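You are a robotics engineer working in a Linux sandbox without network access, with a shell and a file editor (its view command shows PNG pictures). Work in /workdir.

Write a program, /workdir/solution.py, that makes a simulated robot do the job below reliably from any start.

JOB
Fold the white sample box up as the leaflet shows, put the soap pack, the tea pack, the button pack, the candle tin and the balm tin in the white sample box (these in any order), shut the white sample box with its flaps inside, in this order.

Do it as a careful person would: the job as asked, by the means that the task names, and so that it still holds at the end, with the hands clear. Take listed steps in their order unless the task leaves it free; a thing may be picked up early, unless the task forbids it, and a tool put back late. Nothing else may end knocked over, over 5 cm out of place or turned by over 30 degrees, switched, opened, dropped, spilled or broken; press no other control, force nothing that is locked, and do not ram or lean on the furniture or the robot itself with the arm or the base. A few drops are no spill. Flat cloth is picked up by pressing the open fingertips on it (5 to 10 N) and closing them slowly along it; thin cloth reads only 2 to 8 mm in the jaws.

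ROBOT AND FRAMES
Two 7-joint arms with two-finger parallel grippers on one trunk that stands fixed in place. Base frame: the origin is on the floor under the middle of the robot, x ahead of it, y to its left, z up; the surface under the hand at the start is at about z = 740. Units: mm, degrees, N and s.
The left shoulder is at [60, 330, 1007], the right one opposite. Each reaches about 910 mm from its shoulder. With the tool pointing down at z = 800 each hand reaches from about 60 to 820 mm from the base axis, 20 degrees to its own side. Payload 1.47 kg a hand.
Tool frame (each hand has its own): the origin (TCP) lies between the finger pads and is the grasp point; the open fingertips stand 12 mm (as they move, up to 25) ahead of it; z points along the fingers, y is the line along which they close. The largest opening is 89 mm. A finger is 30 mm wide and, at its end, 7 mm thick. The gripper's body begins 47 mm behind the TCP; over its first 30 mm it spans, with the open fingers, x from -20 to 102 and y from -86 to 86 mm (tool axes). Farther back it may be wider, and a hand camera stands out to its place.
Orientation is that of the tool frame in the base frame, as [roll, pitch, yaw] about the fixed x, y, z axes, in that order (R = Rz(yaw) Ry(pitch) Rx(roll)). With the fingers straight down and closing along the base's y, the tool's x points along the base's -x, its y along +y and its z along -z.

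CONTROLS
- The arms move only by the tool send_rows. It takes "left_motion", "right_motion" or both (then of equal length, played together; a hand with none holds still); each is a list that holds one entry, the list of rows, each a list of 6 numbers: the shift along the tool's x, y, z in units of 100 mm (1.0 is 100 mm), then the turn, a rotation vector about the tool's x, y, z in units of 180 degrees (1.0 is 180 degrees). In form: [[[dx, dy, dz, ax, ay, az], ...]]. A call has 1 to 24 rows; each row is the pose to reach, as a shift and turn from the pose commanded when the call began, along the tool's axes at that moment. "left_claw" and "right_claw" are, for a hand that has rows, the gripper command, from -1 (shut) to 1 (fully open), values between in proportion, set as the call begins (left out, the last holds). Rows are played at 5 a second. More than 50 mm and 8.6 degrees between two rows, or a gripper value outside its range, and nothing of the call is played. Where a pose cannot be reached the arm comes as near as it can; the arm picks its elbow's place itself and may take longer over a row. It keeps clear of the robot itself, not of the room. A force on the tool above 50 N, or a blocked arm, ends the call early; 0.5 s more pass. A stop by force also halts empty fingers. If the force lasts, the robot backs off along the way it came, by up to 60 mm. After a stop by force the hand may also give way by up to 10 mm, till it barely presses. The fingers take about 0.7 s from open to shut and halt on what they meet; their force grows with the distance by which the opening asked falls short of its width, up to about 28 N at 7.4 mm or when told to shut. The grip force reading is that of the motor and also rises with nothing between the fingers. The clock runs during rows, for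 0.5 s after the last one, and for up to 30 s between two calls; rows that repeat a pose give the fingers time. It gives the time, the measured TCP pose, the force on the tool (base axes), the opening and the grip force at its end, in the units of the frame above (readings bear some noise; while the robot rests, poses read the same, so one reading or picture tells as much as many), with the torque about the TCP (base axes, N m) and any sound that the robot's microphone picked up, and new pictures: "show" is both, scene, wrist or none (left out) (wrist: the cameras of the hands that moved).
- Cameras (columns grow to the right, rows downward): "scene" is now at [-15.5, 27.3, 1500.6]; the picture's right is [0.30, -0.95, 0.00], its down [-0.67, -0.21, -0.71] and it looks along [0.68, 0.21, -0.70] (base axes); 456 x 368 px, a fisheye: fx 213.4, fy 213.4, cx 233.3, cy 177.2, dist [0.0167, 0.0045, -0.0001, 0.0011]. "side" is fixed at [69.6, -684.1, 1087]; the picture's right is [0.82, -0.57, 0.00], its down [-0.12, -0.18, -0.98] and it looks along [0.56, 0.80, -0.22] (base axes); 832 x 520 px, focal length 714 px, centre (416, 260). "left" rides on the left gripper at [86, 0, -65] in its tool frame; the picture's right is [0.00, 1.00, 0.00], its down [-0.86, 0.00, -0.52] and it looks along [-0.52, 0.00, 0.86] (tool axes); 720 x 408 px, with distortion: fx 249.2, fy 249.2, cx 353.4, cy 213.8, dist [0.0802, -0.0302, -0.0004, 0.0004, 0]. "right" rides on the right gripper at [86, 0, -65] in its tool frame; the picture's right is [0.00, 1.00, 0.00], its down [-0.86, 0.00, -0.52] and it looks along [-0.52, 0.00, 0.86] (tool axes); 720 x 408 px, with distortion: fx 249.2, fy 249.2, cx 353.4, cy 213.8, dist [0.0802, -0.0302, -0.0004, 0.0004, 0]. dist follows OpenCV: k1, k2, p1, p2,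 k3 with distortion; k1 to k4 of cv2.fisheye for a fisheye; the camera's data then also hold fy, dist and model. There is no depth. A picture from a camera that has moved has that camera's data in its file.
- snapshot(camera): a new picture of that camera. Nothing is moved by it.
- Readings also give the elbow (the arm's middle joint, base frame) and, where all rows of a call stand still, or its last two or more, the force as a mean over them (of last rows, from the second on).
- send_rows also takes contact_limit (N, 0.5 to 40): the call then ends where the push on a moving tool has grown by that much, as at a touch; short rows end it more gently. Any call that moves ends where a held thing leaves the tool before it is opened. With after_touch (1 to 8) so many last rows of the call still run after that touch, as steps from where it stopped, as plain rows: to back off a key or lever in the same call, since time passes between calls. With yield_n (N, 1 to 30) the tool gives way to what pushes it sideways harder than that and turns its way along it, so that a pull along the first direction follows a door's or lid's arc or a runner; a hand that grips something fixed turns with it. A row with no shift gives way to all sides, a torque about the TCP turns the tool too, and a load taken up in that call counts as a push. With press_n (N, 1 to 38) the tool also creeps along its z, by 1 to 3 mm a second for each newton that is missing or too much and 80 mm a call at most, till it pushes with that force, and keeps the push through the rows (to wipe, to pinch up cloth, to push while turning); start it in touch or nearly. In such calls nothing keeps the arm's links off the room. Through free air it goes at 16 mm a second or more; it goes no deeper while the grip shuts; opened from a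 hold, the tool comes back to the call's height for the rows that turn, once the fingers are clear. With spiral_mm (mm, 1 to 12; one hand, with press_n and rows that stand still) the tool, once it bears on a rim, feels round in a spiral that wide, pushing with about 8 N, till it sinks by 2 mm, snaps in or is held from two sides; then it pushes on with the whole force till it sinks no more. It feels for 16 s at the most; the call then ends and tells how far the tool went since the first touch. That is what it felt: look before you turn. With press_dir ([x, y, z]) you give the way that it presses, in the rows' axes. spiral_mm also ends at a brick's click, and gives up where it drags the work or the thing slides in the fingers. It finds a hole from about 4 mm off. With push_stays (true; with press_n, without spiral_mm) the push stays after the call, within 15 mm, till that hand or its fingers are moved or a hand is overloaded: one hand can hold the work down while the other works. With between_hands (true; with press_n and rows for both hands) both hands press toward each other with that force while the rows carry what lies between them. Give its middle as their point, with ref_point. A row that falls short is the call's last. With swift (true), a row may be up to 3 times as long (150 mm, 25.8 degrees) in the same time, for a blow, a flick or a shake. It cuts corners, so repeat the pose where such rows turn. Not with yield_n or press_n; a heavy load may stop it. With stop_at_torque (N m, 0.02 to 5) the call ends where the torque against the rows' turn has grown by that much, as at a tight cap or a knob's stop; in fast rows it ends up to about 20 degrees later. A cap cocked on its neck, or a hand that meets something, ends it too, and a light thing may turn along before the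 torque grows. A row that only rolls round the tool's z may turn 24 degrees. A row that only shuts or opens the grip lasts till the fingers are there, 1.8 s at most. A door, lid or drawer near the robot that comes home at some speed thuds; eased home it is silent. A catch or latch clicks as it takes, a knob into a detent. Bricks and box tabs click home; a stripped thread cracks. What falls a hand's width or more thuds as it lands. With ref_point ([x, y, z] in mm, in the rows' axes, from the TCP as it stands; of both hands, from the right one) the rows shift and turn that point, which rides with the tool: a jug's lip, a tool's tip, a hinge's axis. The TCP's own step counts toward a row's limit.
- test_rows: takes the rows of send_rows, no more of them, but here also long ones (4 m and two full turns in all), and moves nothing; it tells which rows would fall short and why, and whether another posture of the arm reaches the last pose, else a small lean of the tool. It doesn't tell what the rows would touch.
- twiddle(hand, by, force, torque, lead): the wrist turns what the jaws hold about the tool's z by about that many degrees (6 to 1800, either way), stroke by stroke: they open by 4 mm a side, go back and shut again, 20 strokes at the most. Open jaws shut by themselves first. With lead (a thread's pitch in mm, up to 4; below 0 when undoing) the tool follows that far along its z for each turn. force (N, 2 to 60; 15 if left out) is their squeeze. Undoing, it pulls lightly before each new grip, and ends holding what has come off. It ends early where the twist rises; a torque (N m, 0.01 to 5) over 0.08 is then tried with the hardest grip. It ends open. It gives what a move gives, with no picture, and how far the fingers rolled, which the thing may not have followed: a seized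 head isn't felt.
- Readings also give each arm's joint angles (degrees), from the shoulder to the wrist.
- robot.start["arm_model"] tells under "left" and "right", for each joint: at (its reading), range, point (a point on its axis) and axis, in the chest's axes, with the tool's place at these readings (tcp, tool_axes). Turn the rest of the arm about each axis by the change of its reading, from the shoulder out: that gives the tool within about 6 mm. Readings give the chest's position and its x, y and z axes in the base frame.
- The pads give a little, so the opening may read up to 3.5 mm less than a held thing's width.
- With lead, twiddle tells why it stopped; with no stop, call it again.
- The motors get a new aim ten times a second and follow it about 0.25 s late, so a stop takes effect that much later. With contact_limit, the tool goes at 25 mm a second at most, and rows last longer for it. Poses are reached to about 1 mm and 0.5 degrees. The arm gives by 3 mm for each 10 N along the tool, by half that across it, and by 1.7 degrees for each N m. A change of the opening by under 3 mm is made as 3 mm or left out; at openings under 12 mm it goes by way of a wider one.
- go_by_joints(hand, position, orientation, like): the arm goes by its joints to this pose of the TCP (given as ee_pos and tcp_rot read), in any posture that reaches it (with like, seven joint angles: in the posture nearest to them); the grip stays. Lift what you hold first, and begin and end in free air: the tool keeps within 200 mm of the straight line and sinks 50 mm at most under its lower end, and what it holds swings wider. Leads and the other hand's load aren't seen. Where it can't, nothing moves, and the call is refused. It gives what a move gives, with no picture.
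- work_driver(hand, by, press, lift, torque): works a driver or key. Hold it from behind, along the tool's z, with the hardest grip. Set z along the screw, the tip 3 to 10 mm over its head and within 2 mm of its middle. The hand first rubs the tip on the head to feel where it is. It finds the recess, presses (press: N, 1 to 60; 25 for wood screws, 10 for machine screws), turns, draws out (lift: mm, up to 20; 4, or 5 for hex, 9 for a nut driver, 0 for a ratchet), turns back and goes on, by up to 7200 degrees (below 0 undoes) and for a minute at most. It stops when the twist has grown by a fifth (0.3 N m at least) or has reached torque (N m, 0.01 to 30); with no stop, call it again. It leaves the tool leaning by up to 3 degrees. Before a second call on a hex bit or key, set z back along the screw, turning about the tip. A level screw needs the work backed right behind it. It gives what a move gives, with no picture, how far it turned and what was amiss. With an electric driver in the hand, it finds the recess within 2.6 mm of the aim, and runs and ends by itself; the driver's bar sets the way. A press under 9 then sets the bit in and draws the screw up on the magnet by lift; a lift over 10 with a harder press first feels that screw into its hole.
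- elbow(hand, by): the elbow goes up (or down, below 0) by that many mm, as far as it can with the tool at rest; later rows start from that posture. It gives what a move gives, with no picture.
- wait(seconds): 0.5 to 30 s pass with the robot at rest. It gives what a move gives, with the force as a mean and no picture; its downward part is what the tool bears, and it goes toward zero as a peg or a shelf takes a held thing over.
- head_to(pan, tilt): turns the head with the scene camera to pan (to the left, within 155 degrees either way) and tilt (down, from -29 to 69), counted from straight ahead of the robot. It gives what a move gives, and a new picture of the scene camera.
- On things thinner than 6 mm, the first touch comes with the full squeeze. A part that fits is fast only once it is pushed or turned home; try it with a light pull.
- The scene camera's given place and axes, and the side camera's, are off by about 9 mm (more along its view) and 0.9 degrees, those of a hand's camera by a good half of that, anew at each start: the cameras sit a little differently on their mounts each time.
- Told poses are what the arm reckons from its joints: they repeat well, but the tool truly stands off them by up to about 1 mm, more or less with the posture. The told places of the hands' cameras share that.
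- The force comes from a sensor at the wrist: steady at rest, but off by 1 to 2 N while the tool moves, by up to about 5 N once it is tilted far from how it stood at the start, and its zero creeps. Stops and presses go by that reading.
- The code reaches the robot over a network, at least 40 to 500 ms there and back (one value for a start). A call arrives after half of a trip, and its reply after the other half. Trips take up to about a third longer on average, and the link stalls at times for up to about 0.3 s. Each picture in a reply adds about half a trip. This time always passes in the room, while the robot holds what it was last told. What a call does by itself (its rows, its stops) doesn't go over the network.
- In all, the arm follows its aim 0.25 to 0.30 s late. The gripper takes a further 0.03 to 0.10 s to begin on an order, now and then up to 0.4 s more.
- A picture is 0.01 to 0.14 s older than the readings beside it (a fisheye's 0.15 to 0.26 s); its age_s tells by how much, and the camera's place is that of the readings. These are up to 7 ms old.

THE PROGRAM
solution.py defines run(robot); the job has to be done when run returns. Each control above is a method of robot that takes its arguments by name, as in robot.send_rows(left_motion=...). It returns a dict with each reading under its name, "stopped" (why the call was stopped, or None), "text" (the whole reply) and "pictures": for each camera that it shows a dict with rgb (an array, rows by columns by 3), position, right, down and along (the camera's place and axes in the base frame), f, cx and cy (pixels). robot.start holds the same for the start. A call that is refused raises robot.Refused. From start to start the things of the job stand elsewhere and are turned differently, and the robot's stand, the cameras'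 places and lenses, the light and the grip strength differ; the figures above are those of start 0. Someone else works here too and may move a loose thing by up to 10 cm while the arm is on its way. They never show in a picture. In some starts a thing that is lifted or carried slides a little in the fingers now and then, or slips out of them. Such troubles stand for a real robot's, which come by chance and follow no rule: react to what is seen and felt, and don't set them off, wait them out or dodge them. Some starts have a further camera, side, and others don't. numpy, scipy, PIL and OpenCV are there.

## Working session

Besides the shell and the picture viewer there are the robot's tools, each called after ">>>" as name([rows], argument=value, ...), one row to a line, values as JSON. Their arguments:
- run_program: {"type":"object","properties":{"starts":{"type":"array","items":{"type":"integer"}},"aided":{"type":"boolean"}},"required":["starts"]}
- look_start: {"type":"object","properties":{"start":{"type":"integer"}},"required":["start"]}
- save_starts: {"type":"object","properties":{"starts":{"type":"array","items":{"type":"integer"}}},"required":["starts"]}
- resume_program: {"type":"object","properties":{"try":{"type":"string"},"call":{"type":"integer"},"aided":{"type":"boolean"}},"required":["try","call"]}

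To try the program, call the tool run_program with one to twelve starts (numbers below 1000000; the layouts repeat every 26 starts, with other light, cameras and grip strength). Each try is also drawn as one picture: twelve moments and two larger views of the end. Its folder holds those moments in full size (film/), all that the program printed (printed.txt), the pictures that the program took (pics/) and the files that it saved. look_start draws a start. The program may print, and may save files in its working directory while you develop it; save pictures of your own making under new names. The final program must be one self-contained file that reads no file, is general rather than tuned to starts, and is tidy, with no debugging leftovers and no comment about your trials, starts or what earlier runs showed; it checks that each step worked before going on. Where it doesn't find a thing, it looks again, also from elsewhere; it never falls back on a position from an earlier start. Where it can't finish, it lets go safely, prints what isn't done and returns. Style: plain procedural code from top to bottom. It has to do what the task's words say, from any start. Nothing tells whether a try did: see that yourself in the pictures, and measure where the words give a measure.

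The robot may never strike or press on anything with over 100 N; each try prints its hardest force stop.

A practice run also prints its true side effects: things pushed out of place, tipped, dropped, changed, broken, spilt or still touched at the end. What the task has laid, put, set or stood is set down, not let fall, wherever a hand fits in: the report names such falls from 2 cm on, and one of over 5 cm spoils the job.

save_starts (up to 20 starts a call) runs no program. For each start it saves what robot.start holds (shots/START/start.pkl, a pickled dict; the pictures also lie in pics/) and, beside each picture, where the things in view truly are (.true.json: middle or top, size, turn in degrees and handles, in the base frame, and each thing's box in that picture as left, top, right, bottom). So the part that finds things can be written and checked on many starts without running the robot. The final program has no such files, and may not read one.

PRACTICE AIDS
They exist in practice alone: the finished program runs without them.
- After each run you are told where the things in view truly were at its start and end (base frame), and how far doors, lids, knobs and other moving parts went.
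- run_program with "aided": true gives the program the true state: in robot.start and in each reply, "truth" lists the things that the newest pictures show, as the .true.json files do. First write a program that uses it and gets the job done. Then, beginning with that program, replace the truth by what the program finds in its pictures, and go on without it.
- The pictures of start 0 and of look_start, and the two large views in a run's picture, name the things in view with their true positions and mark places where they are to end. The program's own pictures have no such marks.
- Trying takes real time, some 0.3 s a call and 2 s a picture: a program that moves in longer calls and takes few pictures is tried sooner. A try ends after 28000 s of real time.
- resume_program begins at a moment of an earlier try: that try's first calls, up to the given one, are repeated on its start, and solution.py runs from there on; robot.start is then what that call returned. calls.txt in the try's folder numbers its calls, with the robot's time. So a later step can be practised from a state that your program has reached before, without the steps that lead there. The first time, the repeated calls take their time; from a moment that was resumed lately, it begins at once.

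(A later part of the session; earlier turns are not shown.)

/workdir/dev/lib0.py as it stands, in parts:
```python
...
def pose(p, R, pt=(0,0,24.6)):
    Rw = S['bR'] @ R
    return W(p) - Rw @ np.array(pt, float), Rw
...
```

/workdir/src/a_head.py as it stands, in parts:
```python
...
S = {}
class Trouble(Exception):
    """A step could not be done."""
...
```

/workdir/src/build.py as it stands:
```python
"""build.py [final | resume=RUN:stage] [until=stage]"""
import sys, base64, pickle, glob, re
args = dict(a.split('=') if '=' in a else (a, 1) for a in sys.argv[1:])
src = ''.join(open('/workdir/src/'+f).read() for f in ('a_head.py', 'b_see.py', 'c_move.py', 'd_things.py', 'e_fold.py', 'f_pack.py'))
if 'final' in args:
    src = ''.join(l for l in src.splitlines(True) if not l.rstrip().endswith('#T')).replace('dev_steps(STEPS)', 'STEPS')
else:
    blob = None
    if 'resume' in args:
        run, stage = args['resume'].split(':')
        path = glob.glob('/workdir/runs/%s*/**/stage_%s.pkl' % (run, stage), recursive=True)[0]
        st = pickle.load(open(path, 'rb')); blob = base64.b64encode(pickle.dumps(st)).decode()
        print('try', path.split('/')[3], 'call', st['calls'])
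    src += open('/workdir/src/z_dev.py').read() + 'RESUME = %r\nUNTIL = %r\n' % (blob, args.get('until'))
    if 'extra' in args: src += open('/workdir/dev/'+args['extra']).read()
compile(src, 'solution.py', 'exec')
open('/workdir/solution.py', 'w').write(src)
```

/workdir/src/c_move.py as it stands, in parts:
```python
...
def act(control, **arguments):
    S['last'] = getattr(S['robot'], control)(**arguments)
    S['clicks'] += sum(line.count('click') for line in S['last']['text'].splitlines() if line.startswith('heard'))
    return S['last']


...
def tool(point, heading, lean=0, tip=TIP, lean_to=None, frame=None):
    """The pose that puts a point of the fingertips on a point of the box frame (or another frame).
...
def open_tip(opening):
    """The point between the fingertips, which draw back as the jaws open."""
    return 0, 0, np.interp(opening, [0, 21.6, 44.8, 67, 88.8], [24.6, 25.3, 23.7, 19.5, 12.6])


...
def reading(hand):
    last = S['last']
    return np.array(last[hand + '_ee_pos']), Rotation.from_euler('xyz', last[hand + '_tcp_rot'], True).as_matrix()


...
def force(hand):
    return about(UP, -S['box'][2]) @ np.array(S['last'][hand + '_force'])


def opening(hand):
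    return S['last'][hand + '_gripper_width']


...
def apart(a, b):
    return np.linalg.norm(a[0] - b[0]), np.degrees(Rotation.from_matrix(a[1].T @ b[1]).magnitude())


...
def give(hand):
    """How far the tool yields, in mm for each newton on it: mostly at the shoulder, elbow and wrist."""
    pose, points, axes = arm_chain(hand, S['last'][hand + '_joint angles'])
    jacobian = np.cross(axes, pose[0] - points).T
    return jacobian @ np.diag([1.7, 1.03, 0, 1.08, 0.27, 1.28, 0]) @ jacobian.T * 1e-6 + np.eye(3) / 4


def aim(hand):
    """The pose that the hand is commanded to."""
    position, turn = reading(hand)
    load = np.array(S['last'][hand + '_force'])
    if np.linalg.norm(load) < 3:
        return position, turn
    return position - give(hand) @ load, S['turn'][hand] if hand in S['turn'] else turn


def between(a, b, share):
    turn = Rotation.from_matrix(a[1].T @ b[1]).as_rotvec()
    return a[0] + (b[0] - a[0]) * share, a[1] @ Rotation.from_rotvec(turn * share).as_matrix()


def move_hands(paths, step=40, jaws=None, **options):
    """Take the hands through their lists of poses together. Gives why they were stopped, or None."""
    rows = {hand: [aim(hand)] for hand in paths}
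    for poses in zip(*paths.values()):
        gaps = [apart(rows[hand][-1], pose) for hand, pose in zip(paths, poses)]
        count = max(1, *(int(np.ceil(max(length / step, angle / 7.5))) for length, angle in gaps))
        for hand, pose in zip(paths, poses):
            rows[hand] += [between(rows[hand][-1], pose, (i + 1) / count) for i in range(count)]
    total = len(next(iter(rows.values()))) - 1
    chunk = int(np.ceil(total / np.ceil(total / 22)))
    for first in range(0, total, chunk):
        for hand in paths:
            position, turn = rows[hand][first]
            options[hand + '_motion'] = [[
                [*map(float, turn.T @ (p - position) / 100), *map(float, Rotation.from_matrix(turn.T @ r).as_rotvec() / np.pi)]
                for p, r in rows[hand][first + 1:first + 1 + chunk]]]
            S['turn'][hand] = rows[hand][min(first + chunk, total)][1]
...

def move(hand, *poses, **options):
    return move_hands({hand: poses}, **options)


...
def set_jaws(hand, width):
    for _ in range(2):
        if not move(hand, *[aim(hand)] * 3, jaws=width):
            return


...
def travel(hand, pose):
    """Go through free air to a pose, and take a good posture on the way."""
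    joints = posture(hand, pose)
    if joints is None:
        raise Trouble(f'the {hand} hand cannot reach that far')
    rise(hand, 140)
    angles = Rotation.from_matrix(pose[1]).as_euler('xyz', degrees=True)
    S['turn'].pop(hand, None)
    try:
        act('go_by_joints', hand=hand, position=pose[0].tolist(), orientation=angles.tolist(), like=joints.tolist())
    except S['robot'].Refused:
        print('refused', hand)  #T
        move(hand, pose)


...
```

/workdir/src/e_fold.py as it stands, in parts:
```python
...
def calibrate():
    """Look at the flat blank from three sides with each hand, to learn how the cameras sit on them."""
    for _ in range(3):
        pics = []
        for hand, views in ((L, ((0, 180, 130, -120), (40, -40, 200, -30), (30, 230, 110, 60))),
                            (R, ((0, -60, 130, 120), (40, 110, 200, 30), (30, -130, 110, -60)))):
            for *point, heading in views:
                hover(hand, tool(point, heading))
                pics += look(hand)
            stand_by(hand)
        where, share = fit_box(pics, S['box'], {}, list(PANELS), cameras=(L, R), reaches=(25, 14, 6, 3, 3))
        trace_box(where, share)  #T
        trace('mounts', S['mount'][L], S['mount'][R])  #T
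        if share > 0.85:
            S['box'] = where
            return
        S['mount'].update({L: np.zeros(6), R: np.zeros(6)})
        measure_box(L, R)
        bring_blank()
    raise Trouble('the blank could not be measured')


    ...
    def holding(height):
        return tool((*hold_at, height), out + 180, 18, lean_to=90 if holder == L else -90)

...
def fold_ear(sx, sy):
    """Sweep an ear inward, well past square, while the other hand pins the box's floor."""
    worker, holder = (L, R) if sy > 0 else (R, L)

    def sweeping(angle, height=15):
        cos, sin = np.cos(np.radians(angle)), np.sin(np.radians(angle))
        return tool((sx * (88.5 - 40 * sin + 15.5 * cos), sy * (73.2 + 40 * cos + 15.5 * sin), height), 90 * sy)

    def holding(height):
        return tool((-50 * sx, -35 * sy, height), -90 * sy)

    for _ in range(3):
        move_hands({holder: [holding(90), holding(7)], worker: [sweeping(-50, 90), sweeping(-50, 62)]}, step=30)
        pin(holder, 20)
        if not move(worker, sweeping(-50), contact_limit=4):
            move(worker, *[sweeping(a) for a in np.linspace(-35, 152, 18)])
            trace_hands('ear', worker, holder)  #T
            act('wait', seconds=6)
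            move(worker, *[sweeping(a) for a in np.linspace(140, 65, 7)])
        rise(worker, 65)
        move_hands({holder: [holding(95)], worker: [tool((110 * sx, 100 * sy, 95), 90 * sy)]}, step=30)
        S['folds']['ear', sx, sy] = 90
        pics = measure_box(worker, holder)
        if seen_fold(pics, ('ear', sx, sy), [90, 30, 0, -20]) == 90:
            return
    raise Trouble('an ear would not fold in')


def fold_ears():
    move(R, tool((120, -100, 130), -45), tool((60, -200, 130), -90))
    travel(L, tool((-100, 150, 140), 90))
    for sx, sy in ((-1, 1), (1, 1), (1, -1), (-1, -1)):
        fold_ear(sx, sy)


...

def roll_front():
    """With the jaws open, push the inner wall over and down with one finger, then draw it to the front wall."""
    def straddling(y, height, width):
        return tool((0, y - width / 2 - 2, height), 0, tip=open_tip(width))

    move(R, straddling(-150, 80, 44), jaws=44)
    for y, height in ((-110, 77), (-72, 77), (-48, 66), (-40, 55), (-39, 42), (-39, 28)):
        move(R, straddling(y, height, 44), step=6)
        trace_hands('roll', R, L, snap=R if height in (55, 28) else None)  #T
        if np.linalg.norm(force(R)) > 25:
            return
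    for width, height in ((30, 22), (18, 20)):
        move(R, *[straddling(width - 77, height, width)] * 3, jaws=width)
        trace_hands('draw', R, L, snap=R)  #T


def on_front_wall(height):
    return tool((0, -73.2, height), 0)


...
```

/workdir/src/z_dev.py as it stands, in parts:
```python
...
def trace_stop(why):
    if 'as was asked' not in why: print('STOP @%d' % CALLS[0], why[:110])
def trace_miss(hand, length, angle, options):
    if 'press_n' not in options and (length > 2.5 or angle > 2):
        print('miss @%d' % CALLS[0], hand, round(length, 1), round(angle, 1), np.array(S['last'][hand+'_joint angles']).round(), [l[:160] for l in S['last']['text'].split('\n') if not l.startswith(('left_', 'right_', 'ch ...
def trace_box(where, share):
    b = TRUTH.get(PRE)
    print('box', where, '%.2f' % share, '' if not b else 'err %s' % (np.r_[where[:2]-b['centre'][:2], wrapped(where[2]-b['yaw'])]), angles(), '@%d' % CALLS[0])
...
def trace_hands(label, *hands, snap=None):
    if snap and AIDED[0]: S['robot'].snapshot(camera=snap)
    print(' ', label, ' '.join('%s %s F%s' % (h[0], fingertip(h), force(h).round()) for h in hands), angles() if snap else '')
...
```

View /workdir/v/m.png

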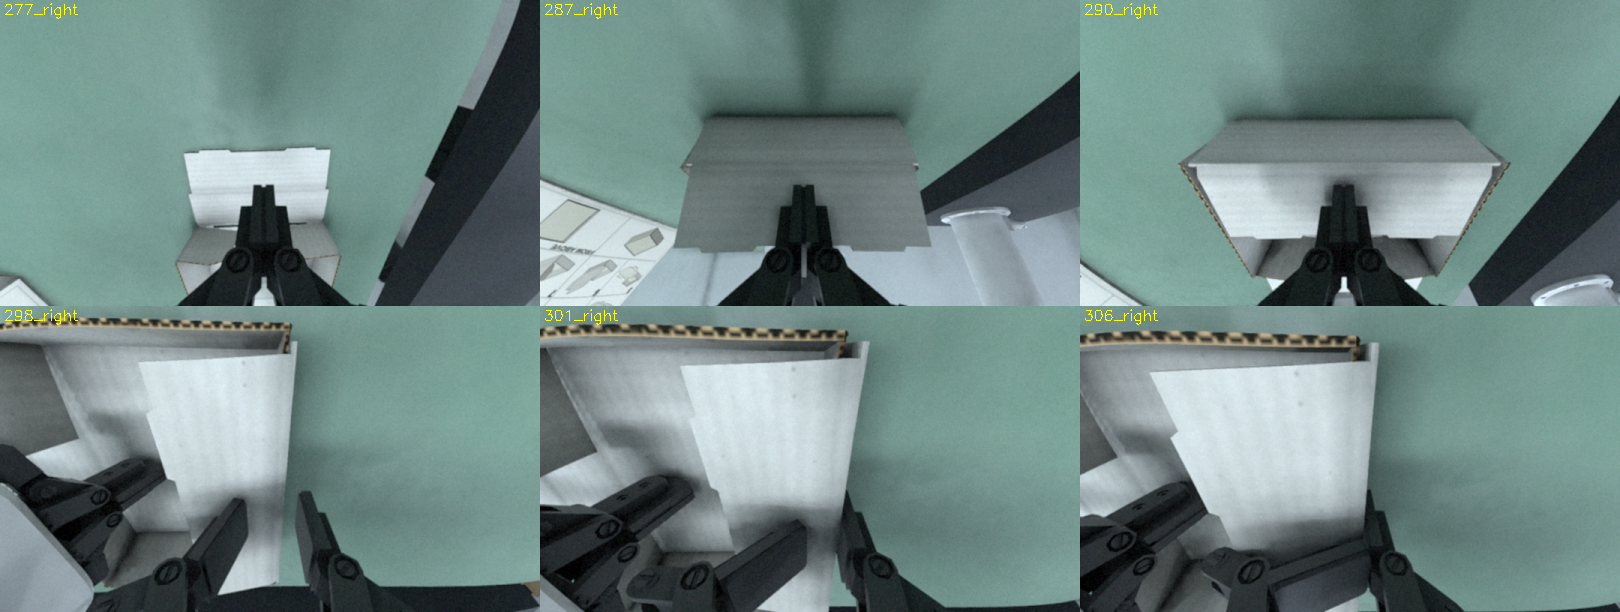

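```bash
cd /workdir; for r in 022 023 024 025 026 027 028; do echo "--- $r"; head -3 runs/${r}_start4/calls.txt | tail -1 >/dev/null; cut -c1-170 runs/${r}_start4/printed.txt | head -24; done; cat dev/e1.py | head -5
```

```text
--- 022
box [457.0, 107.0, 741.0] -10.0
lift | LS=77 RS=77 RF=89 LB=87 RB=87 FW=3 WT=1 IW=1 | box [0. 0. 1.] 0 tilt 0 ?LF,LID,LW,RW,FL r [  -0.3 -202.4    7.3] F[ 1.4 -8.1  0. ]
lift | LS=77 RS=77 RF=89 LB=87 RB=87 FW=8 WT=8 IW=7 | box [0. 0. 1.] 0 tilt 0 ?LF,LID,LW,RW,FL r [  -0.4 -197.9   29.2] F[-0.  -7.2  1.2]
lift | LS=77 RS=77 RF=89 LB=87 RB=87 FW=1 WT=-1 IW=-1 | box [0. 0. 1.] 0 tilt 0 ?LF,LID,LW,RW,FL r [  -0.4 -185.1   52.3] F[ 0.5  0.2 -0.1]
lift | LS=77 RS=77 RF=89 LB=87 RB=87 FW=1 WT=-1 IW=-1 | box [0. 0. 1.] 0 tilt 0 ?LF,LID,LW,RW,FL r [  -0.5 -150.    73.3] F[0.1 0.  0.3]
lift | LS=77 RS=77 RF=89 LB=87 RB=87 FW=1 WT=-1 IW=-1 | box [0. 0. 1.] 0 tilt 0 ?LF,LID,LW,RW,FL r [   0.3 -143.8   77.3] F[-0.   0.1  0.2]
60 | LS=77 RS=77 RF=89 LB=87 RB=87 FW=1 WT=-1 IW=-1 | box [0. 0. 1.] 0 tilt 0 ?LF,LID,LW,RW,FL r [  -0.7 -140.8   80.5] F[-0.1  0.2  0.2]
75 | LS=77 RS=77 LF=87 RF=89 LB=87 RB=87 FW=1 WT=-1 | box [0. 0. 1.] 0 tilt 0 ?IW,LID,LW,RW,FL r [  -0.1 -113.8   91.9] F[-0.1 -0.   0.2]
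90 | LS=77 RS=77 LF=87 RF=89 LB=87 RB=87 FW=1 WT=-1 | box [0. 0. 1.] 0 tilt 0 ?IW,LID,LW,RW,FL r [ -0.8 -84.6  95.9] F[0.1 0.1 0.2]
30 | LS=77 RS=77 LF=87 RF=89 LB=87 RB=87 FW=1 WT=-1 | box [0. 0. 1.] 0 tilt 0 ?IW,LID,LW,RW,FL r [ -0.6 -70.1  93.6] F[-0.2  0.1  0.5]
45 | LS=77 RS=77 LF=87 RF=89 LB=87 RB=87 FW=1 WT=-1 | box [0. 0. 1.] 0 tilt 0 ?IW,LID,LW,RW,FL r [ -1.2 -60.7  86.6] F[-0.1 -0.   0.3]
60 | LS=76 RS=77 LF=87 RF=89 LB=87 RB=87 FW=1 WT=-1 | box [0. 0. 1.] 0 tilt 0 ?IW,LID,LW,RW,FL r [ -0.3 -53.8  78.6] F[-0.1  0.3  0.4]
75 | LS=76 RS=77 LF=87 RF=89 LB=87 RB=87 FW=1 WT=-1 | box [0. 0. 1.] 0 tilt 0 ?IW,LID,LW,RW,FL r [ -0.9 -48.9  67.5] F[-0.2  0.5  0.3]
90 | LS=76 RS=77 LF=87 RF=89 LB=87 RB=87 FW=1 WT=-1 | box [0. 0. 1.] 0 tilt 0 ?IW,LID,LW,RW,FL r [ -0.9 -47.2  55.8] F[-0.2  0.4  0.4]
105 | LS=76 RS=77 LF=87 RF=89 LB=87 RB=87 FW=1 WT=-1 | box [0. 0. 1.] 0 tilt 0 ?IW,LID,LW,RW,FL r [ -0.8 -48.5  44.2] F[-0.4 -1.5  1.6]
--- 023
box [457.0, 107.0, 741.0] -10.0
scoop | LS=77 RS=77 RF=89 LB=87 RB=87 WT=11 IW=11 | box [1. 2. 1.] 0 tilt 0 ?LF,LID,LW,RW,FL r [   0.6 -194.3   12.1] F[ -0.5 -13.2   3.2]
[   0.8 -181.    19. ]
30 | LS=77 RS=77 RF=89 LB=87 RB=87 FW=12 WT=11 IW=32 | box [1. 2. 1.] 0 tilt 0 ?LF,LID,LW,RW,FL r [  -0.1 -171.8   40.1] F[ 0.2 -2.3  0.2]
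45 | LS=77 RS=77 RF=89 LB=87 RB=87 FW=27 WT=12 IW=31 | box [1. 2. 1.] 0 tilt 0 ?LF,LID,LW,RW,FL r [   0.1 -156.3   59.6] F[ 0.5 -1.5 -0.6]
60 | LS=77 RS=77 RF=89 LB=87 RB=87 FW=43 WT=11 IW=29 | box [1. 2. 1.] 0 tilt 0 ?LF,LID,LW,RW,FL r [   0.1 -137.4   75. ] F[ 0.9 -1.4 -0.2]
75 | LS=77 RS=77 LF=87 LB=87 RB=87 FW=59 WT=10 IW=28 | box [1. 2. 1.] 0 tilt 0 ?RF,LID,LW,RW,FL r [   0.3 -113.9   84.4] F[ 0.5 -1.6  0.5]
90 | LS=77 RS=77 LF=87 LB=87 RB=87 FW=76 WT=9 IW=26 | box [1. 2. 1.] 0 tilt 0 ?RF,LID,LW,RW,FL r [ -0.3 -90.2  87.5] F[ 0.3 -1.1  0.9]
30 | LS=77 RS=77 LF=91 LB=87 RB=87 FW=90 WT=8 IW=24 | box [1. 2. 1.] 0 tilt 0 ?RF,LID,LW,RW,FL r [  0.3 -69.2  88.3] F[-0.5 -1.5  0.2]
45 | LS=76 RS=76 LF=101 LB=87 RB=87 FW=93 WT=12 IW=30 | box [1. 2. 1.] 0 tilt 0 ?RF,LID,LW,RW,FL r [  0.1 -59.6  83.8] F[-0.2 -1.3  2.5]
60 | RS=76 LF=108 RF=108 LB=87 RB=87 FW=94 WT=17 IW=39 | box [1. 2. 1.] 0 tilt 0 ?LS,LID,LW,RW,FL r [  0.3 -52.4  76.6] F[-0.  -1.5  3.8]
75 | RS=76 LF=108 RF=108 LB=87 RB=87 FW=94 WT=24 IW=47 | box [1. 2. 1.] 0 tilt 0 ?LS,LID,LW,RW,FL r [  0.3 -47.5  68. ] F[ 0.7 -0.6  3.8]
90 | RS=76 LF=109 RF=109 LB=87 RB=87 FW=95 WT=23 IW=54 | box [1. 2. 1.] 0 tilt 0 ?LS,LID,LW,RW,FL r [  0.3 -46.5  66. ] F[-5.4 -9.9 18.2]
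105 | RS=77 LF=111 RF=111 LB=87 RB=87 FW=95 WT=22 IW=60 | box [1. 2. 1.] 0 tilt 0 ?LS,LID,LW,RW,FL r [  0.3 -45.9  63. ] F[ -9.4 -14.6  32.3]
--- 024
box [462.0, 107.0, 741.0] -10.0
over | LS=79 RS=142 RF=-14 RB=-14 | box [0. 0. 1.] 0 tilt 0 ?IW,LID,LW,RW,FL l [-57.6  -0.5   2.4] F[-3.5  0.  26.3] r [69.5 -0.9 28.9] F[ 5.9 -2.5  8.4]
over | LS=79 RS=144 RF=-22 RB=-22 | box [0. 0. 1.] 0 tilt 0 ?IW,LID,LW,RW,FL l [-57.6  -0.5   2.4] F[-3.5  0.4 26.5] r [67.9 -0.7 27.2] F[ 4.5 -1.8  6.9]
free | LS=79 RS=86 RF=-9 RB=-9 | box [0. 0. 1.] 0 tilt 0 ?IW,LID,LW,RW,FL l [-57.5  -0.5   2.4] F[-3.7  0.3 26.9] r [123.5  -0.9  37.3] F[-0.1 -0.   0.2]
box [461.0, 108.0, 741.0] -10.0
over | LS=147 RS=86 LF=-28 RF=-9 LB=-28 RB=-9 | box [0. 0. 1.] 0 tilt 0 ?IW,LID,LW,RW,FL r [57.8  0.4  2.2] F[-0.  -1.  24.1] l [-67.2  -1.   26.1] F[-11.    2.9  15.6]
over | LS=149 RS=86 LF=-39 RF=-9 LB=-39 RB=-9 | box [0. 0. 1.] 0 tilt 0 ?IW,LID,LW,RW,FL r [58.   0.4  2.2] F[ 0.1 -0.9 23.8] l [-65.5  -1.   23.8] F[-5.2  1.7  7.4]
free | LS=89 RS=86 LF=-20 RF=-9 LB=-20 RB=-9 | box [0. 0. 1.] 0 tilt 0 ?IW,LID,LW,RW,FL r [58.1  0.4  2.2] F[ 0.1 -1.  23.9] l [-124.    -0.9   37.3] F[ 0.   0.  -0.2]
box [459.0, 106.0, 742.0] -10.0
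ear | LS=81 RS=86 RF=-9 LB=155 RB=-9 | box [3. 1. 1.] -1 tilt 0 ?LF,LID,LW,RW,FL r [ 57.2 -40.7   2.3] F[-0.7 -1.7 21.1] l [-55.2  46.1  14.8] F[-0.1  0.4  0. ]
free | LS=80 RS=86 RF=-9 LB=92 | box [3. 1. 1.] -1 tilt 0 ?LF,RB,LID,RW,FL 
ear | LS=80 RS=83 LF=-20 LB=92 RB=145 | box [ 1. -1.  1.] -1 tilt 0 ?RF,LID,LW,RW,FL r [-54.4 -39.6   2.3] F[-0.4 -0.1 19.9] l [54.3 46.6 14.3] F[-0.8  0.4  0. ]
free | LS=80 RS=82 LF=-20 LB=92 RB=86 | box [ 1. -1.  1.] -1 tilt 0 ?RF,LID,LW,RW,FL 
ear | LS=80 RS=81 RF=144 LB=92 RB=86 | box [ 1. -3.  1.] -1 tilt 0 ?LF,LID,LW,RW,FL l [-55.   39.5   2.3] F[-0.8 -0.  20.3] r [ 51.  -52.4  15.3] F[-0.3 -0.1  0.2]
free | LS=80 RS=81 RF=85 LB=92 RB=86 | box [ 1. -3.  1.] -1 tilt 0 ?LF,LID,LW,RW,FL 
stopped: stopped in row 3 (right hand): the force on the tool passed its limit at 50 N (the readings are from after the stop); the commanded pose is now the measured one
stopped: stopped in row 7 (right hand): the force on the tool passed its limit at 55 N (the readings are from after the stop); the commanded pose is now the measured one
ear | LS=90 RS=81 LF=-8 RF=85 LB=92 RB=86 FW=1 BW=-1 | box [9. 3. 3.] 0 tilt 1 ?IW,LID,LW,RW,FL l [55.9 39.4  6.2] F[-0.4 -0.3 -0.6] r [-91.3 -98.6  43.6] F[-0.7 -0.5  4.
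stopped: stopped in row 3 (right hand): the force on the tool passed its limit at 50 N (the readings are from after the stop); the commanded pose is now the measured one
free | LS=92 RS=81 LF=3 RF=85 LB=92 RB=85 FW=1 BW=-1 | box [39. 20.  2.] -7 tilt 1 ?IW,LID,LW,RW,FL 
box [501.0, 119.0, 742.0] -17.0
scoop | LS=89 RS=81 LF=-3 LB=92 RB=85 | box [13. -9.  1.] 6 tilt 0 ?RF,LID,LW,RW,FL r [   0.7 -136.4   28.1] F[-0.2  0.   0.4]
--- 025
box [459.0, 106.0, 742.0] -10.0
ear | LS=83 RS=86 RF=-9 LB=153 RB=-9 | box [1. 0. 1.] -1 tilt 0 ?LF,LID,LW,RW,FL r [ 56.  -39.2   2.2] F[-0.6 -0.4 20.6] l [-54.5  46.7  15.4] F[0.3 0.5 0. ]
free | LS=82 RS=86 RF=-9 LB=90 | box [1. 0. 1.] -1 tilt 0 ?LF,RB,LID,RW,FL 
ear | LS=82 RS=80 LF=-20 LB=90 RB=148 | box [0. 0. 1.] 0 tilt 0 ?RF,LID,LW,RW,FL r [-54.7 -39.4   2.2] F[-1.5 -0.3 20.5] l [54.4 46.2 15. ] F[-0.7  0.3  0. ]
free | LS=82 RS=80 LF=-20 LB=90 RB=88 | box [0. 0. 1.] 0 tilt 0 ?RF,LID,LW,RW,FL 
ear | LS=82 RS=84 RF=142 LB=90 RB=88 | box [-1. -1.  1.] 0 tilt 0 ?LF,LID,LW,RW,FL l [-55.1  39.7   2.4] F[-2.3  0.9 21.2] r [ 50.2 -52.6  15.7] F[-0.6 -0.1  0.6]
free | LS=82 RS=83 RF=84 LB=90 RB=88 | box [-1. -1.  1.] 0 tilt 0 ?LF,LID,LW,RW,FL 
ear | LS=87 RS=83 LF=141 RF=84 LB=90 RB=88 | box [-2. -1.  1.] 0 tilt 0 ?IW,LID,LW,RW,FL l [55.2 40.1  2.3] F[-1.5  0.3 20. ] r [-51.3 -53.   15.3] F[ 0.2 -0.2  0.5]
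free | RS=83 LF=83 RF=84 LB=90 RB=88 | box [-2. -1.  1.] 0 tilt 0 ?LS,LID,LW,RW,FL 
box [456.0, 106.0, 741.0] -10.0
square | LS=92 RS=92 LF=83 RF=84 LB=90 RB=88 | box [0. 0. 2.] 0 tilt 0 ?IW,LID,LW,RW,FL l [-99.4   0.4  34.3] F[-2.   0.2 -0.8] r [100.1  -0.8  35.6] F[ 1.4  0.5 -0.1]
free | LS=90 RS=86 LF=83 RF=84 LB=90 RB=88 | box [0. 0. 2.] 0 tilt 0 ?IW,LID,LW,RW,FL 
box [456.0, 106.0, 742.0] -10.0
scoop | LS=90 RS=86 LF=83 LB=90 RB=88 FW=13 WT=9 IW=8 | box [1. 2. 1.] 0 tilt 0 ?RF,LID,LW,RW,FL r [  -0.1 -180.6   16.1] F[-0.2 -3.5  0.2]
up | LS=86 RS=85 LF=89 LB=90 RB=88 FW=83 WT=7 IW=6 | box [1. 2. 1.] 0 tilt 0 ?RF,LID,LW,RW,FL r [ -0.4 -92.1  87.3] F[ 0.4 -1.   1.1]
30 | LS=86 RS=85 LF=90 LB=90 RB=88 FW=91 WT=14 IW=11 | box [1. 2. 1.] 0 tilt 0 ?RF,LID,LW,RW,FL r [  0.1 -72.3  87.9] F[-0.3 -3.7  0.9]
45 | LS=86 RS=85 LF=92 LB=90 RB=88 FW=91 WT=29 IW=13 | box [1. 2. 1.] 0 tilt 0 ?RF,LID,LW,RW,FL r [  0.2 -61.7  83.1] F[-0.  -2.8  2.1]
60 | LS=86 RS=84 LF=93 LB=90 RB=88 FW=91 WT=43 IW=13 | box [1. 2. 1.] 0 tilt 0 ?RF,LID,LW,RW,FL r [  0.4 -54.5  76.5] F[-0.5 -1.8  3.1]
75 | LS=86 LF=95 RF=95 LB=90 RB=88 FW=91 WT=59 IW=12 | box [1. 2. 1.] 0 tilt 0 ?RS,LID,LW,RW,FL r [  0.3 -49.4  67.9] F[ 0.1 -0.5  3.9]
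90 | LS=87 LF=96 RF=97 LB=90 RB=88 FW=91 WT=73 IW=12 | box [1. 2. 1.] 0 tilt 0 ?RS,LID,LW,RW,FL r [  0.4 -46.8  58.8] F[ 0.1 -0.2  5.4]
105 | LS=88 LF=97 RF=97 LB=90 RB=88 FW=91 WT=82 IW=10 | box [1. 2. 1.] 0 tilt 0 ?RS,LID,LW,RW,FL r [  0.6 -46.4  55.8] F[-4.3 -4.4 18.2]
--- 026
box [457.0, 107.0, 741.0] -10.0
ear top 57.26628968694172
touch | LS=78 RS=80 LB=87 RB=87 | box [ 0. -1.  1.] 0 tilt 0 ?LF,RF,LW,RW,FL l [ 0.5 71.4 45.5] F[-0.3  0.  -0.7]
78 | LS=83 RS=84 LB=91 RB=91 | box [ 0. -1.  1.] 0 tilt 0 ?LF,RF,LW,RW,FL l [ 0.8 68.7 45.2] F[-0.6  0.8  2.7]
68 | LS=88 RS=88 LB=103 RB=104 | box [ 0. -1.  1.] 0 tilt 0 ?LF,RF,LW,RW,FL l [ 0.7 58.1 44.3] F[-0.1  0.2  2.7]
held | LS=92 RS=84 LF=87 LB=102 RB=96 | box [ 0. -1.  1.] 0 tilt 0 ?RF,FW,LW,RW,FL l [-12.   58.9  17.8] F[-0.6 -0.5  4.5]
scoop | LS=92 RS=86 LF=88 LB=101 RB=97 FW=13 WT=9 IW=8 | box [0. 4. 1.] 1 tilt 0 ?RF,LID,LW,RW,FL r [   0.1 -179.7   15.3] F[ 0.4 -3.4  0.3]
up | LS=92 LF=89 RF=89 LB=102 RB=98 FW=82 WT=7 IW=6 | box [0. 4. 1.] 2 tilt 0 ?RS,LID,LW,RW,FL r [  0.  -91.6  87.4] F[-0.2 -1.1  1.2] l [-16.3  62.   10.4] F[-0.2  3.9 1
30 | LS=92 LF=90 RF=90 LB=102 RB=100 FW=90 WT=12 IW=10 | box [2. 5. 1.] 3 tilt 0 ?RS,LID,LW,RW,FL r [  1.  -72.   88.5] F[ 1.2 -2.4  0.5]
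60 | LS=92 LF=90 RF=92 LB=103 RB=100 FW=90 WT=41 IW=13 | box [2. 5. 1.] 3 tilt 0 ?RS,LID,LW,RW,FL r [  0.9 -54.5  76.5] F[-0.4 -2.3  3.1]
80 | LS=92 LF=90 RF=94 LB=103 RB=100 FW=90 WT=64 IW=13 | box [2. 5. 1.] 3 tilt 0 ?RS,LID,LW,RW,FL r [  0.5 -47.9  64.2] F[-0.1 -0.5  3.6]
92 | LS=92 LF=90 RF=94 LB=103 RB=100 FW=90 WT=68 IW=18 | box [2. 5. 1.] 3 tilt 0 ?RS,LID,LW,RW,FL r [  0.6 -46.8  59.2] F[-1.7 -2.1  8.9]
free | LS=92 RS=86 LF=90 LB=103 RB=100 FW=51 WT=40 IW=6 | box [2. 5. 1.] 3 tilt 0 ?RF,LID,LW,RW,FL 
(-110, 77) | LS=92 LF=90 RF=89 LB=103 RB=100 FW=53 WT=40 IW=6 | box [2. 5. 1.] 3 tilt 0 ?RS,LID,LW,RW,FL r [  -0.3 -134.4   76.2] F[0.  0.  0.3]
(-72, 77) | LS=92 LF=90 RF=89 LB=103 RB=100 FW=77 WT=46 IW=7 | box [2. 5. 1.] 3 tilt 0 ?RS,LID,LW,RW,FL r [  0.3 -96.   76.8] F[-0.5 -0.5  0.8]
(-48, 66) | LS=92 LF=90 RF=93 LB=103 RB=100 FW=90 WT=59 IW=10 | box [2. 5. 1.] 3 tilt 0 ?RS,LID,LW,RW,FL r [ -0.3 -72.4  65.6] F[-1.  -1.   1.9]
(-40, 55) | LS=92 LF=90 RF=94 LB=103 RB=100 FW=90 WT=66 IW=15 | box [2. 5. 1.] 3 tilt 0 ?RS,LID,LW,RW,FL r [ -0.1 -62.7  57.3] F[-0.7  0.1  4.3]
(-39, 42) | LS=92 LF=90 RF=94 LB=103 RB=100 FW=90 WT=72 IW=26 | box [2. 5. 1.] 3 tilt 0 ?RS,LID,LW,RW,FL r [ -0.1 -57.9  47.9] F[-1.8  3.4  7.7]
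(-39, 28) | LS=92 LF=90 RF=89 LB=103 RB=101 FW=86 WT=79 IW=41 | box [2. 5. 1.] 3 tilt 0 ?RS,LID,LW,RW,FL r [  0.2 -56.9  34.6] F[-0.7  4.6  7.7]
stopped: stopped in row 3 (right hand): the held thing left the tool; the commanded pose is now the measured one
30 | LS=92 LF=90 RF=89 LB=103 RB=101 FW=88 WT=84 IW=63 | box [2. 4. 1.] 3 tilt 0 ?RS,LID,LW,RW,FL r [  0.3 -61.4  25.5] F[0.1 2.2 1.1]
30.8 0.6
18 | LS=91 LF=90 RF=90 LB=102 RB=100 FW=89 WT=85 IW=80 | box [1. 3. 1.] 2 tilt 0 ?RS,LID,LW,RW,FL r [ -0.6 -67.1  23.3] F[-0.4  5.7  2.8]
19.2 2.6
--- 027
L width 67.3
L width 0.0
L gone | LS=92 RS=88 LF=90 RF=90 LB=87 FW=90 WT=70 IW=110 | box [ 4. -1.  2.] -2 tilt 0 ?RB,LID,LW,RW,FL r [ -2.9 -75.   23.2] F[-1.4  0.9  7.4]
open | LS=91 RS=88 LF=90 RF=90 LB=87 FW=90 WT=70 IW=108 | box [ 4. -2.  2.] -2 tilt 0 ?RB,LID,LW,RW,FL r [  1.8 -77.   20.8] F[-0.2  0.2  0.1]
low | LS=91 RS=88 LF=90 RF=90 LB=87 FW=90 WT=70 IW=108 | box [ 4. -2.  2.] -2 tilt 0 ?RB,LID,LW,RW,FL r [ -0.9 -72.1   7.8] F[-0.2  0.4  0.3]
shut | LS=91 RS=88 LF=90 RF=90 LB=87 FW=90 WT=71 IW=110 | box [5. 1. 2.] -1 tilt 0 ?RB,LID,LW,RW,FL r [  0.6 -73.3   9.2] F[-0.2 -0.   0.5]
9.1 27.5 []
open | LS=91 RS=88 LF=90 RF=90 LB=87 FW=90 WT=71 IW=108 | box [ 4. -0.  2.] -1 tilt 0 ?RB,LID,LW,RW,FL r [  0.6 -73.7   9. ] F[-0.2  0.2  0.3]
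[]
--- 028
box [462.0, 107.0, 742.0] -9.0
[ -0.6 -73.4  57.4]
  >> heard: click, click
top | LS=89 RS=89 RF=91 LB=87 RB=87 FW=90 WT=84 IW=95 | box [1. 0. 1.] 0 tilt 0 ?LF,LID,LW,RW,FL r [ -0.1 -71.6  55.5] F[-0.2  0.1 28.9]
free | LS=89 RS=89 RF=90 LB=87 RB=87 FW=90 WT=84 IW=95 | box [-2. -3.  2.] 0 tilt 0 ?LF,LID,LW,RW,FL r [ -0.8 -72.8  88.3] F[-0.5  0.1  0.4]
tea pack 43.1 [-0.2  0.1  0.6]
[-0.7  0.2  0.2]
soap pack 0.0 [-0.3  0.2  0.2]
[-0.   0.3  0.2]
button pack 35.5 [-0.3  0.2  0.4]
[-0.3  0.2  0.1]
candle tin 45.2 [-0.1 -0.   0.3]
[-0.2  0.2 -0.1]
balm tin 45.2 [-0.1  0.3  0. ]
[0.2 0.1 0.5]
box [460.0, 104.0, 742.0] -9.0
moved [470.0, -110.0, 742.0] 0.0
  lift [-132.7  215.3   -0.2] [-126.7  215.8   -0.5] [-108.1  216.1   36.5] [-7.8  0.4  3.7]
lifted | LS=89 RS=89 LB=87 RB=87 LW=52 | box [1. 0. 2.] 0 tilt 0 ?LF,RF,FW,WT,IW r [ 55.6 216.6   1.8] F[ 0.9 -1.6 30.3] l [-123.1  216.    36.7] F[-7.8  0.4  3.7]
SHORT left 15.5 1.0 [-61.1, -54.7, 92.3, 137.1, 65.7, 62.7, 168.8] ['left hand out of reach, approached as far as the arm can: row 9 (row 9: the arm would meet the other 
def run(robot):
    begin(robot); where('box'); S['quiet'] = ('LS','RS','LF','RF','LB','RB','FW','WT','IW')
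    shut(); snap('side')
```

```bash
cd /workdir/src; python3 - <<'E'
s=open('c_move.py').read()
old=s[s.index("def aim(hand):"):s.index("def between(")]
new='''def unloaded(hand):
    """Where the hand would stand without the force on it."""
    position, turn = reading(hand)
    load = np.array(S['last'][hand + '_force'])
    return (position - give(hand) @ load if np.linalg.norm(load) > 1.5 else position), turn


def aim(hand):
    """The pose that the hand is commanded to."""
    if hand in S['aim'] and np.linalg.norm(force(hand)) > 1.5:
        return S['aim'][hand]
    return unloaded(hand)


'''
s=s.replace(old,new)
old=s[s.index("    total = len(next(iter"):s.index("def move(hand")]
new='''    if 'press_n' not in options and 'contact_limit' not in options:
        rows = {hand: poses + poses[-1:] for hand, poses in rows.items()}
    trace_gap(rows)  #T
    total = len(next(iter(rows.values()))) - 1
    chunk = int(np.ceil(total / np.ceil(total / 22)))
    for first in range(0, total, chunk):
        for hand in paths:
            options[hand + '_motion'] = [[as_row(rows[hand][first], pose) for pose in rows[hand][first + 1:][:chunk]]]
            S['aim'].pop(hand, None)
            if jaws is not None:
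                options[hand + '_claw'] = float(np.clip(jaws / 44.4 - 1, -1, 1))
        stopped = act('send_rows', **options)['stopped']
        if stopped:
            trace_stop(stopped)  #T
            return stopped
    for hand in paths:
        goal = rows[hand][-1]
        S['aim'][hand] = (unloaded(hand)[0], goal[1]) if 'press_n' in options else goal
        length, angle = apart(unloaded(hand), S['aim'][hand])
        trace_miss(hand, length, angle, options)  #T
        if 'out of reach' in S['last']['text'] and (length > 12 or angle > 6):
            raise Trouble(f'the {hand} hand cannot get where it has to')
    return None


'''
s=s.replace(old,new)
s=s.replace('''def move_hands(''','''def as_row(start, pose):
    shift, turn = start[1].T @ (pose[0] - start[0]), Rotation.from_matrix(start[1].T @ pose[1]).as_rotvec()
    return np.r_[shift / 100, turn / np.pi].tolist()


def move_hands(''')
s=s.replace("    S['turn'].pop(hand, None)\n","").replace("like=joints.tolist())\n","like=joints.tolist())\n        S['aim'][hand] = pose\n")
s=s.replace("*[aim(hand)] * 3, jaws=width","*[aim(hand)] * 2, jaws=width")
open('c_move.py','w').write(s)
s=open('f_pack.py').read()
s=s.replace("turn={}","aim={}")
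open('f_pack.py','w').write(s)

s=open('z_dev.py').read()
s=s.replace('def trace_box','''def trace_gap(rows):
    n = len(next(iter(rows.values()))); best = 1e9
    for i in range(n):
        P = [rows[h][i] if h in rows else reading(h) for h in (L, R)]
        A, B = ([p - t[:, 2]*d for d in (60, 120, 180, 240)] for p, t in P)
        best = min(best, min(np.linalg.norm(a-b) for a in A for b in B))
    if best < 125: print('gap %.0f @%d' % (best, CALLS[0]+1))
def trace_box''')
s=s.replace("(length > 2.5 or angle > 2)","(length > 4 or angle > 3 or 'out of reach' in S['last']['text'])").replace("if not l.startswith(('left_', 'right_', 'chest', 'head', 'time'))][:2] if length > 5 or angle > 4 else '')","if 'out of reach' in l])")
open('z_dev.py','w').write(s)

s=open('e_fold.py').read()
s=s.replace("def sweeping(angle, height=15):","def sweeping(angle, height=9):")
s=s.replace('''    for _ in range(3):
        move_hands({holder: [holding(90), holding(7)], worker: [sweeping(-50, 90), sweeping(-50, 62)]}, step=30)
''','''    apart_from = {worker: [tool((120 * sx, 120 * sy, 95), 90 * sy)], holder: [tool((-50 * sx, -110 * sy, 95), -90 * sy)]}
    for _ in range(3):
        move_hands(apart_from)
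        move_hands({holder: [holding(80), holding(7)], worker: [sweeping(-50, 80), sweeping(-50, 62)]}, step=30)
''')
s=s.replace('''        move_hands({holder: [holding(95)], worker: [tool((110 * sx, 100 * sy, 95), 90 * sy)]}, step=30)
''','''        move(holder, holding(75), step=30)
        move_hands(apart_from)
''').replace('apart_from','clear')
s=s.replace("((-1, 1), (1, 1), (1, -1), (-1, -1))","((1, 1), (-1, 1), (-1, -1), (1, -1))")
s=s.replace("travel(L, tool((-100, 150, 140), 90))","travel(L, tool((0, 150, 140), 90))")
old=s[s.index("def roll_front"):s.index("def on_front_wall")]
new='''def roll_front():
    """Push the inner wall over and down with one finger, and close on it; the other finger backs the front wall."""
    def straddling(y, height, width, lean):
        return tool((0, y, height), 0, lean, np.add(open_tip(width), (0, -width / 2, 0)), lean_to=-90)

    move(R, straddling(-150, 82, 52, 0), jaws=52)
    move(R, *[straddling(y, height, 52, lean) for y, height, lean in ((-110, 80, 0), (-72, 82, 5), (-45, 74, 12))], step=8)
    for y, height, width, lean in ((-33, 62, 52, 18), (-31, 50, 52, 18), (-34, 39, 47, 14), (-40, 29, 40, 8), (-49, 22, 30, 3), (-61, 20, 18, 0)):
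        for _ in range(2):
            if not move(R, straddling(y, height, width, lean), jaws=width, step=4):
                break
        trace_hands('roll %.0f' % opening(R), R, snap=R)  #T


'''
s=s.replace(old,new)
open('e_fold.py','w').write(s)
E
python3 build.py resume=041:fold_ears until=fold_front
```

```text
try 041_start2 call 177
```

>>> resume_program(try="041_start2", call=177, aided=true)

```text
start 2: the program ran to its end; ended at 651 s after 126 calls; force stops 0; side effects: none; picture: runs/042_start2/film.png
truly, at the start (base frame, mm): white sample box middle [526.0, 308.0, 741.0], turned 76.0 degrees; soap pack middle [533.0, 99.0, 749.0], turned 114.0 degrees; white sample box inside top [524.0, 308.0, 743.0], turned 76.0 degrees; tea pack middle [625.0, -1.0, 749.0], turned -108.0 degrees; button pack middle [730.0, 57.0, 748.0], turned 46.0 degrees; candle tin middle [731.0, -41.0, 749.0], turned 116.0 degrees; balm tin middle [840.0, -19.0, 749.0], turned 24.0 degrees; white sample box left back ear middle [400.0, 222.0, 741.0], turned to 0.0 degrees (shut 90.0, open 0.0); cap rail middle [644.0, -705.0, 749.0], turned -179.0 degrees; white sample box left side middle [499.0, 198.0, 741.0], turned to -0.0 degrees (shut 90.0, open 0.0); white sample box left lid wing middle [303.0, 257.0, 741.0], turned to 0.0 degrees (shut 90.0, open 0.0); white sample box back wall middle [425.0, 332.0, 741.0], turned to -0.0 degrees (shut 90.0, open 0.0); white sample box lid middle [330.0, 355.0, 741.0], turned to -0.0 degrees (shut 90.0, open 0.0); cap rail middle [644.0, -767.0, 749.0], turned -180.0 degrees; long strip middle [644.0, -833.0, 779.0], turned -180.0 degrees; white sample box left front ear middle [599.0, 174.0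, 741.0], turned to -0.0 degrees (shut 90.0, open 0.0)
truly, at the end (base frame, mm): white sample box middle [516.0, 62.0, 742.0], turned -2.0 degrees; soap pack middle [689.0, -403.0, 749.0], turned 66.0 degrees; white sample box inside top [516.0, 64.0, 743.0], turned -2.0 degrees; tea pack middle [689.0, -301.0, 749.0], turned -136.0 degrees; button pack middle [566.0, -400.0, 748.0], turned 8.0 degrees; candle tin middle [567.0, -300.0, 749.0], turned 96.0 degrees; balm tin middle [468.0, -300.0, 749.0], turned 10.0 degrees; white sample box right front ear middle [572.0, -14.0, 770.0], turned to 89.1 degrees (shut 90.0, open 0.0); white sample box front wall middle [512.0, -41.0, 741.0], turned to 0.0 degrees (shut 90.0, open 0.0); white sample box wall top middle [510.0, -71.0, 742.0], turned to 1.0 degrees (shut 90.0, open 0.0); white sample box left front ear middle [423.0, -36.0, 768.0], turned to 2.6 degrees (shut 90.0, open 0.0); white sample box inner wall middle [509.0, -98.0, 752.0], turned to 21.2 degrees (shut 90.0, open 0.0); white sample box right side middle [604.0, 59.0, 768.0], turned to 86.2 degrees (shut 90.0, open 0.0); white sample box left side middle [425.0, 66.0, 768.0], turned to 81.3 degrees (shut 90.0, open 0.0); white sample box lid middle [524.0, 263.0, 741.0], turned to 0.0 degrees (shut 90.0, open 0.0); white sample box right back ear middle [578.0, 132.0, 770.0], turned to 92.1 degrees (shut 90.0, open 0.0)
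truly, parts that move: white sample box left back ear turns from 90 (shut) to 0 (open) degrees: 0 at the start, -40.6 to 16.3 on the way, 2.5 at the end; white sample box left side turns from 90 (shut) to 0 (open) degrees: -0 at the start, -0 to 149.8 on the way, 81.3 at the end; white sample box left lid wing turns from 90 (shut) to 0 (open) degrees: 0 at the start, 0 to 0.2 on the way, 0.2 at the end; white sample box back wall turns from 90 (shut) to 0 (open) degrees: -0 at the start, -1.8 to 0.5 on the way, 0.2 at the end; white sample box lid turns from 90 (shut) to 0 (open) degrees: -0 at the start, -0 to -0 on the way, 0 at the end; white sample box left front ear turns from 90 (shut) to 0 (open) degrees: -0 at the start, -40.6 to 18.3 on the way, 2.6 at the end; white sample box lid flap turns from 90 (shut) to 0 (open) degrees: 0 at the start, 0 to 0 on the way, 0 at the end; white sample box right lid wing turns from 90 (shut) to 0 (open) degrees: 0 at the start, 0 to 0.2 on the way, 0.2 at the end
== fold_ears @177 t=372 cpu 1
  ear l [55.3 45.7  9.2] F[-1.  0.  1.] r [-50.7 -34.9   2.6] F[-3. -3. 23.] 
box [456.8  61.    0.2] 0.94 err [-0.2 -1.   0.2] LS=89 RS=75 LF=-20 RB=92 @193
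  seen ('ear', 1, 1) [    0.  -150.  -307. -1070.]
  ear l [-61.7  53.3   6.2] F[-7. 13.  2.] r [ 57.4 -42.7   3. ] F[  6. -10.  20.] 
lost [456.8  61.    0.2] 0.0
box [489.5  34.4  -9. ] 0.97 err [-0.5 -0.6  0. ] RF=-9 LB=3 @206
  seen ('ear', -1, 1) [    0.   -84.  -126. -1076.]
  ear r [-59.  -52.2   6.2] F[ -8. -11.   3.] l [55.5 41.7  3.6] F[ 6.  8. 18.] 
lost [459.1  68.3 -18.5] 0.12
box [524.7  58.9  -1.7] 0.92 err [ 0.7 -0.1  0.3] LF=3 @219
  seen ('ear', -1, -1) [    0.   -72.   -97. -1060.]
  ear r [ 56.  -45.4   9.4] F[-1. -1.  0.] l [-49.9  35.    3. ] F[-0.  1. 21.] 
box [523.1  59.4  -1.9] 0.82 err [ 0.1 -0.6  0.1] RS=77 RF=89 @232
  seen ('ear', 1, -1) [    0.  -145.  -425. -1628.]
== square_sides @232 t=514 cpu 3
  square l [-130.6   -0.4   35.2] F[0. 0. 0.] r [129.8   0.1  34.5] F[-1. -1.  0.] 
  square l [-97.6  -0.2  35.3] F[-0.  0.  0.] r [97.3  0.1 34.8] F[-0. -1. -0.] 
  square l [-129.9    0.1   94.9] F[0. 0. 0.] r [130.1  -0.2  95.7] F[-1. -1. -0.] 
box [520.8  62.   -2.3] 0.86 err [-0.2 -0.  -0.3] RS=86 @238
== fold_front @238 t=525 cpu 3
  scoop r [   2.7 -194.8   13.4] F[ -1. -14.   3.] l [-0.2 32.3  7.7] F[-1.  3. 29.] 
  up r [ -1.1 -89.6  88.1] F[-1. -1.  0.] l [-0.1 32.6  7.7] F[-0.  3. 28.] LS=81 IW=21
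  bent r [  0.6 -47.6  55.9] F[-1. -1.  0.] l [-0.1 32.5  7.7] F[-0.  3. 29.] 
  roll 52 r [  0.1 -56.3  51.5] F[-1. -1.  0.] 
  roll 52 r [ -0.2 -55.3  39.6] F[-1. -1. -0.] 
  roll 47 r [  0.7 -56.5  32.5] F[-1. -1.  0.] 
  roll 40 r [ -0.5 -59.   25.9] F[-1. -1. -0.] 
  roll 30 r [  0.4 -64.9  21.2] F[-1. -1. -0.] 
  roll 18 r [ -0.4 -69.6  20.3] F[-1. -1.  0.] 
  pinched 0.0 r [ -0.2 -72.7  10.2] F[-1. -1.  0.] 
  top r [ -0.  -73.2  50. ] F[-1. -1. -0.] 
  pressed 0 r [-12.2 -81.4   9.3] F[-1. -1. -0.] 
miss @278 right 13.8 0.1 [ 29.  22.   7. 111.  -3.  48.  40.] []
  pinched 0.0 r [  0.7 -73.2  10.7] F[-1. -1.  0.] 
  top r [ -0.1 -72.8  49.3] F[-1. -1. -0.] 
  pressed 0 r [-11.7 -81.2   8.2] F[-1. -1. -0.] 
miss @290 right 13.9 0.1 [ 29.  22.   7. 110.  -3.  48.  39.] []
  pinched 0.0 r [ -0.3 -72.3  10.2] F[-1. -1.  0.] 
  top r [ -0.2 -73.2  48.9] F[-1. -1. -0.] 
  pressed 0 r [-11.6 -81.5   8.6] F[-1. -1. -0.] 
miss @302 right 14.4 0.0 [ 29.  22.   7. 111.  -4.  48.  40.] []
Not done: the inner wall would not lock
```

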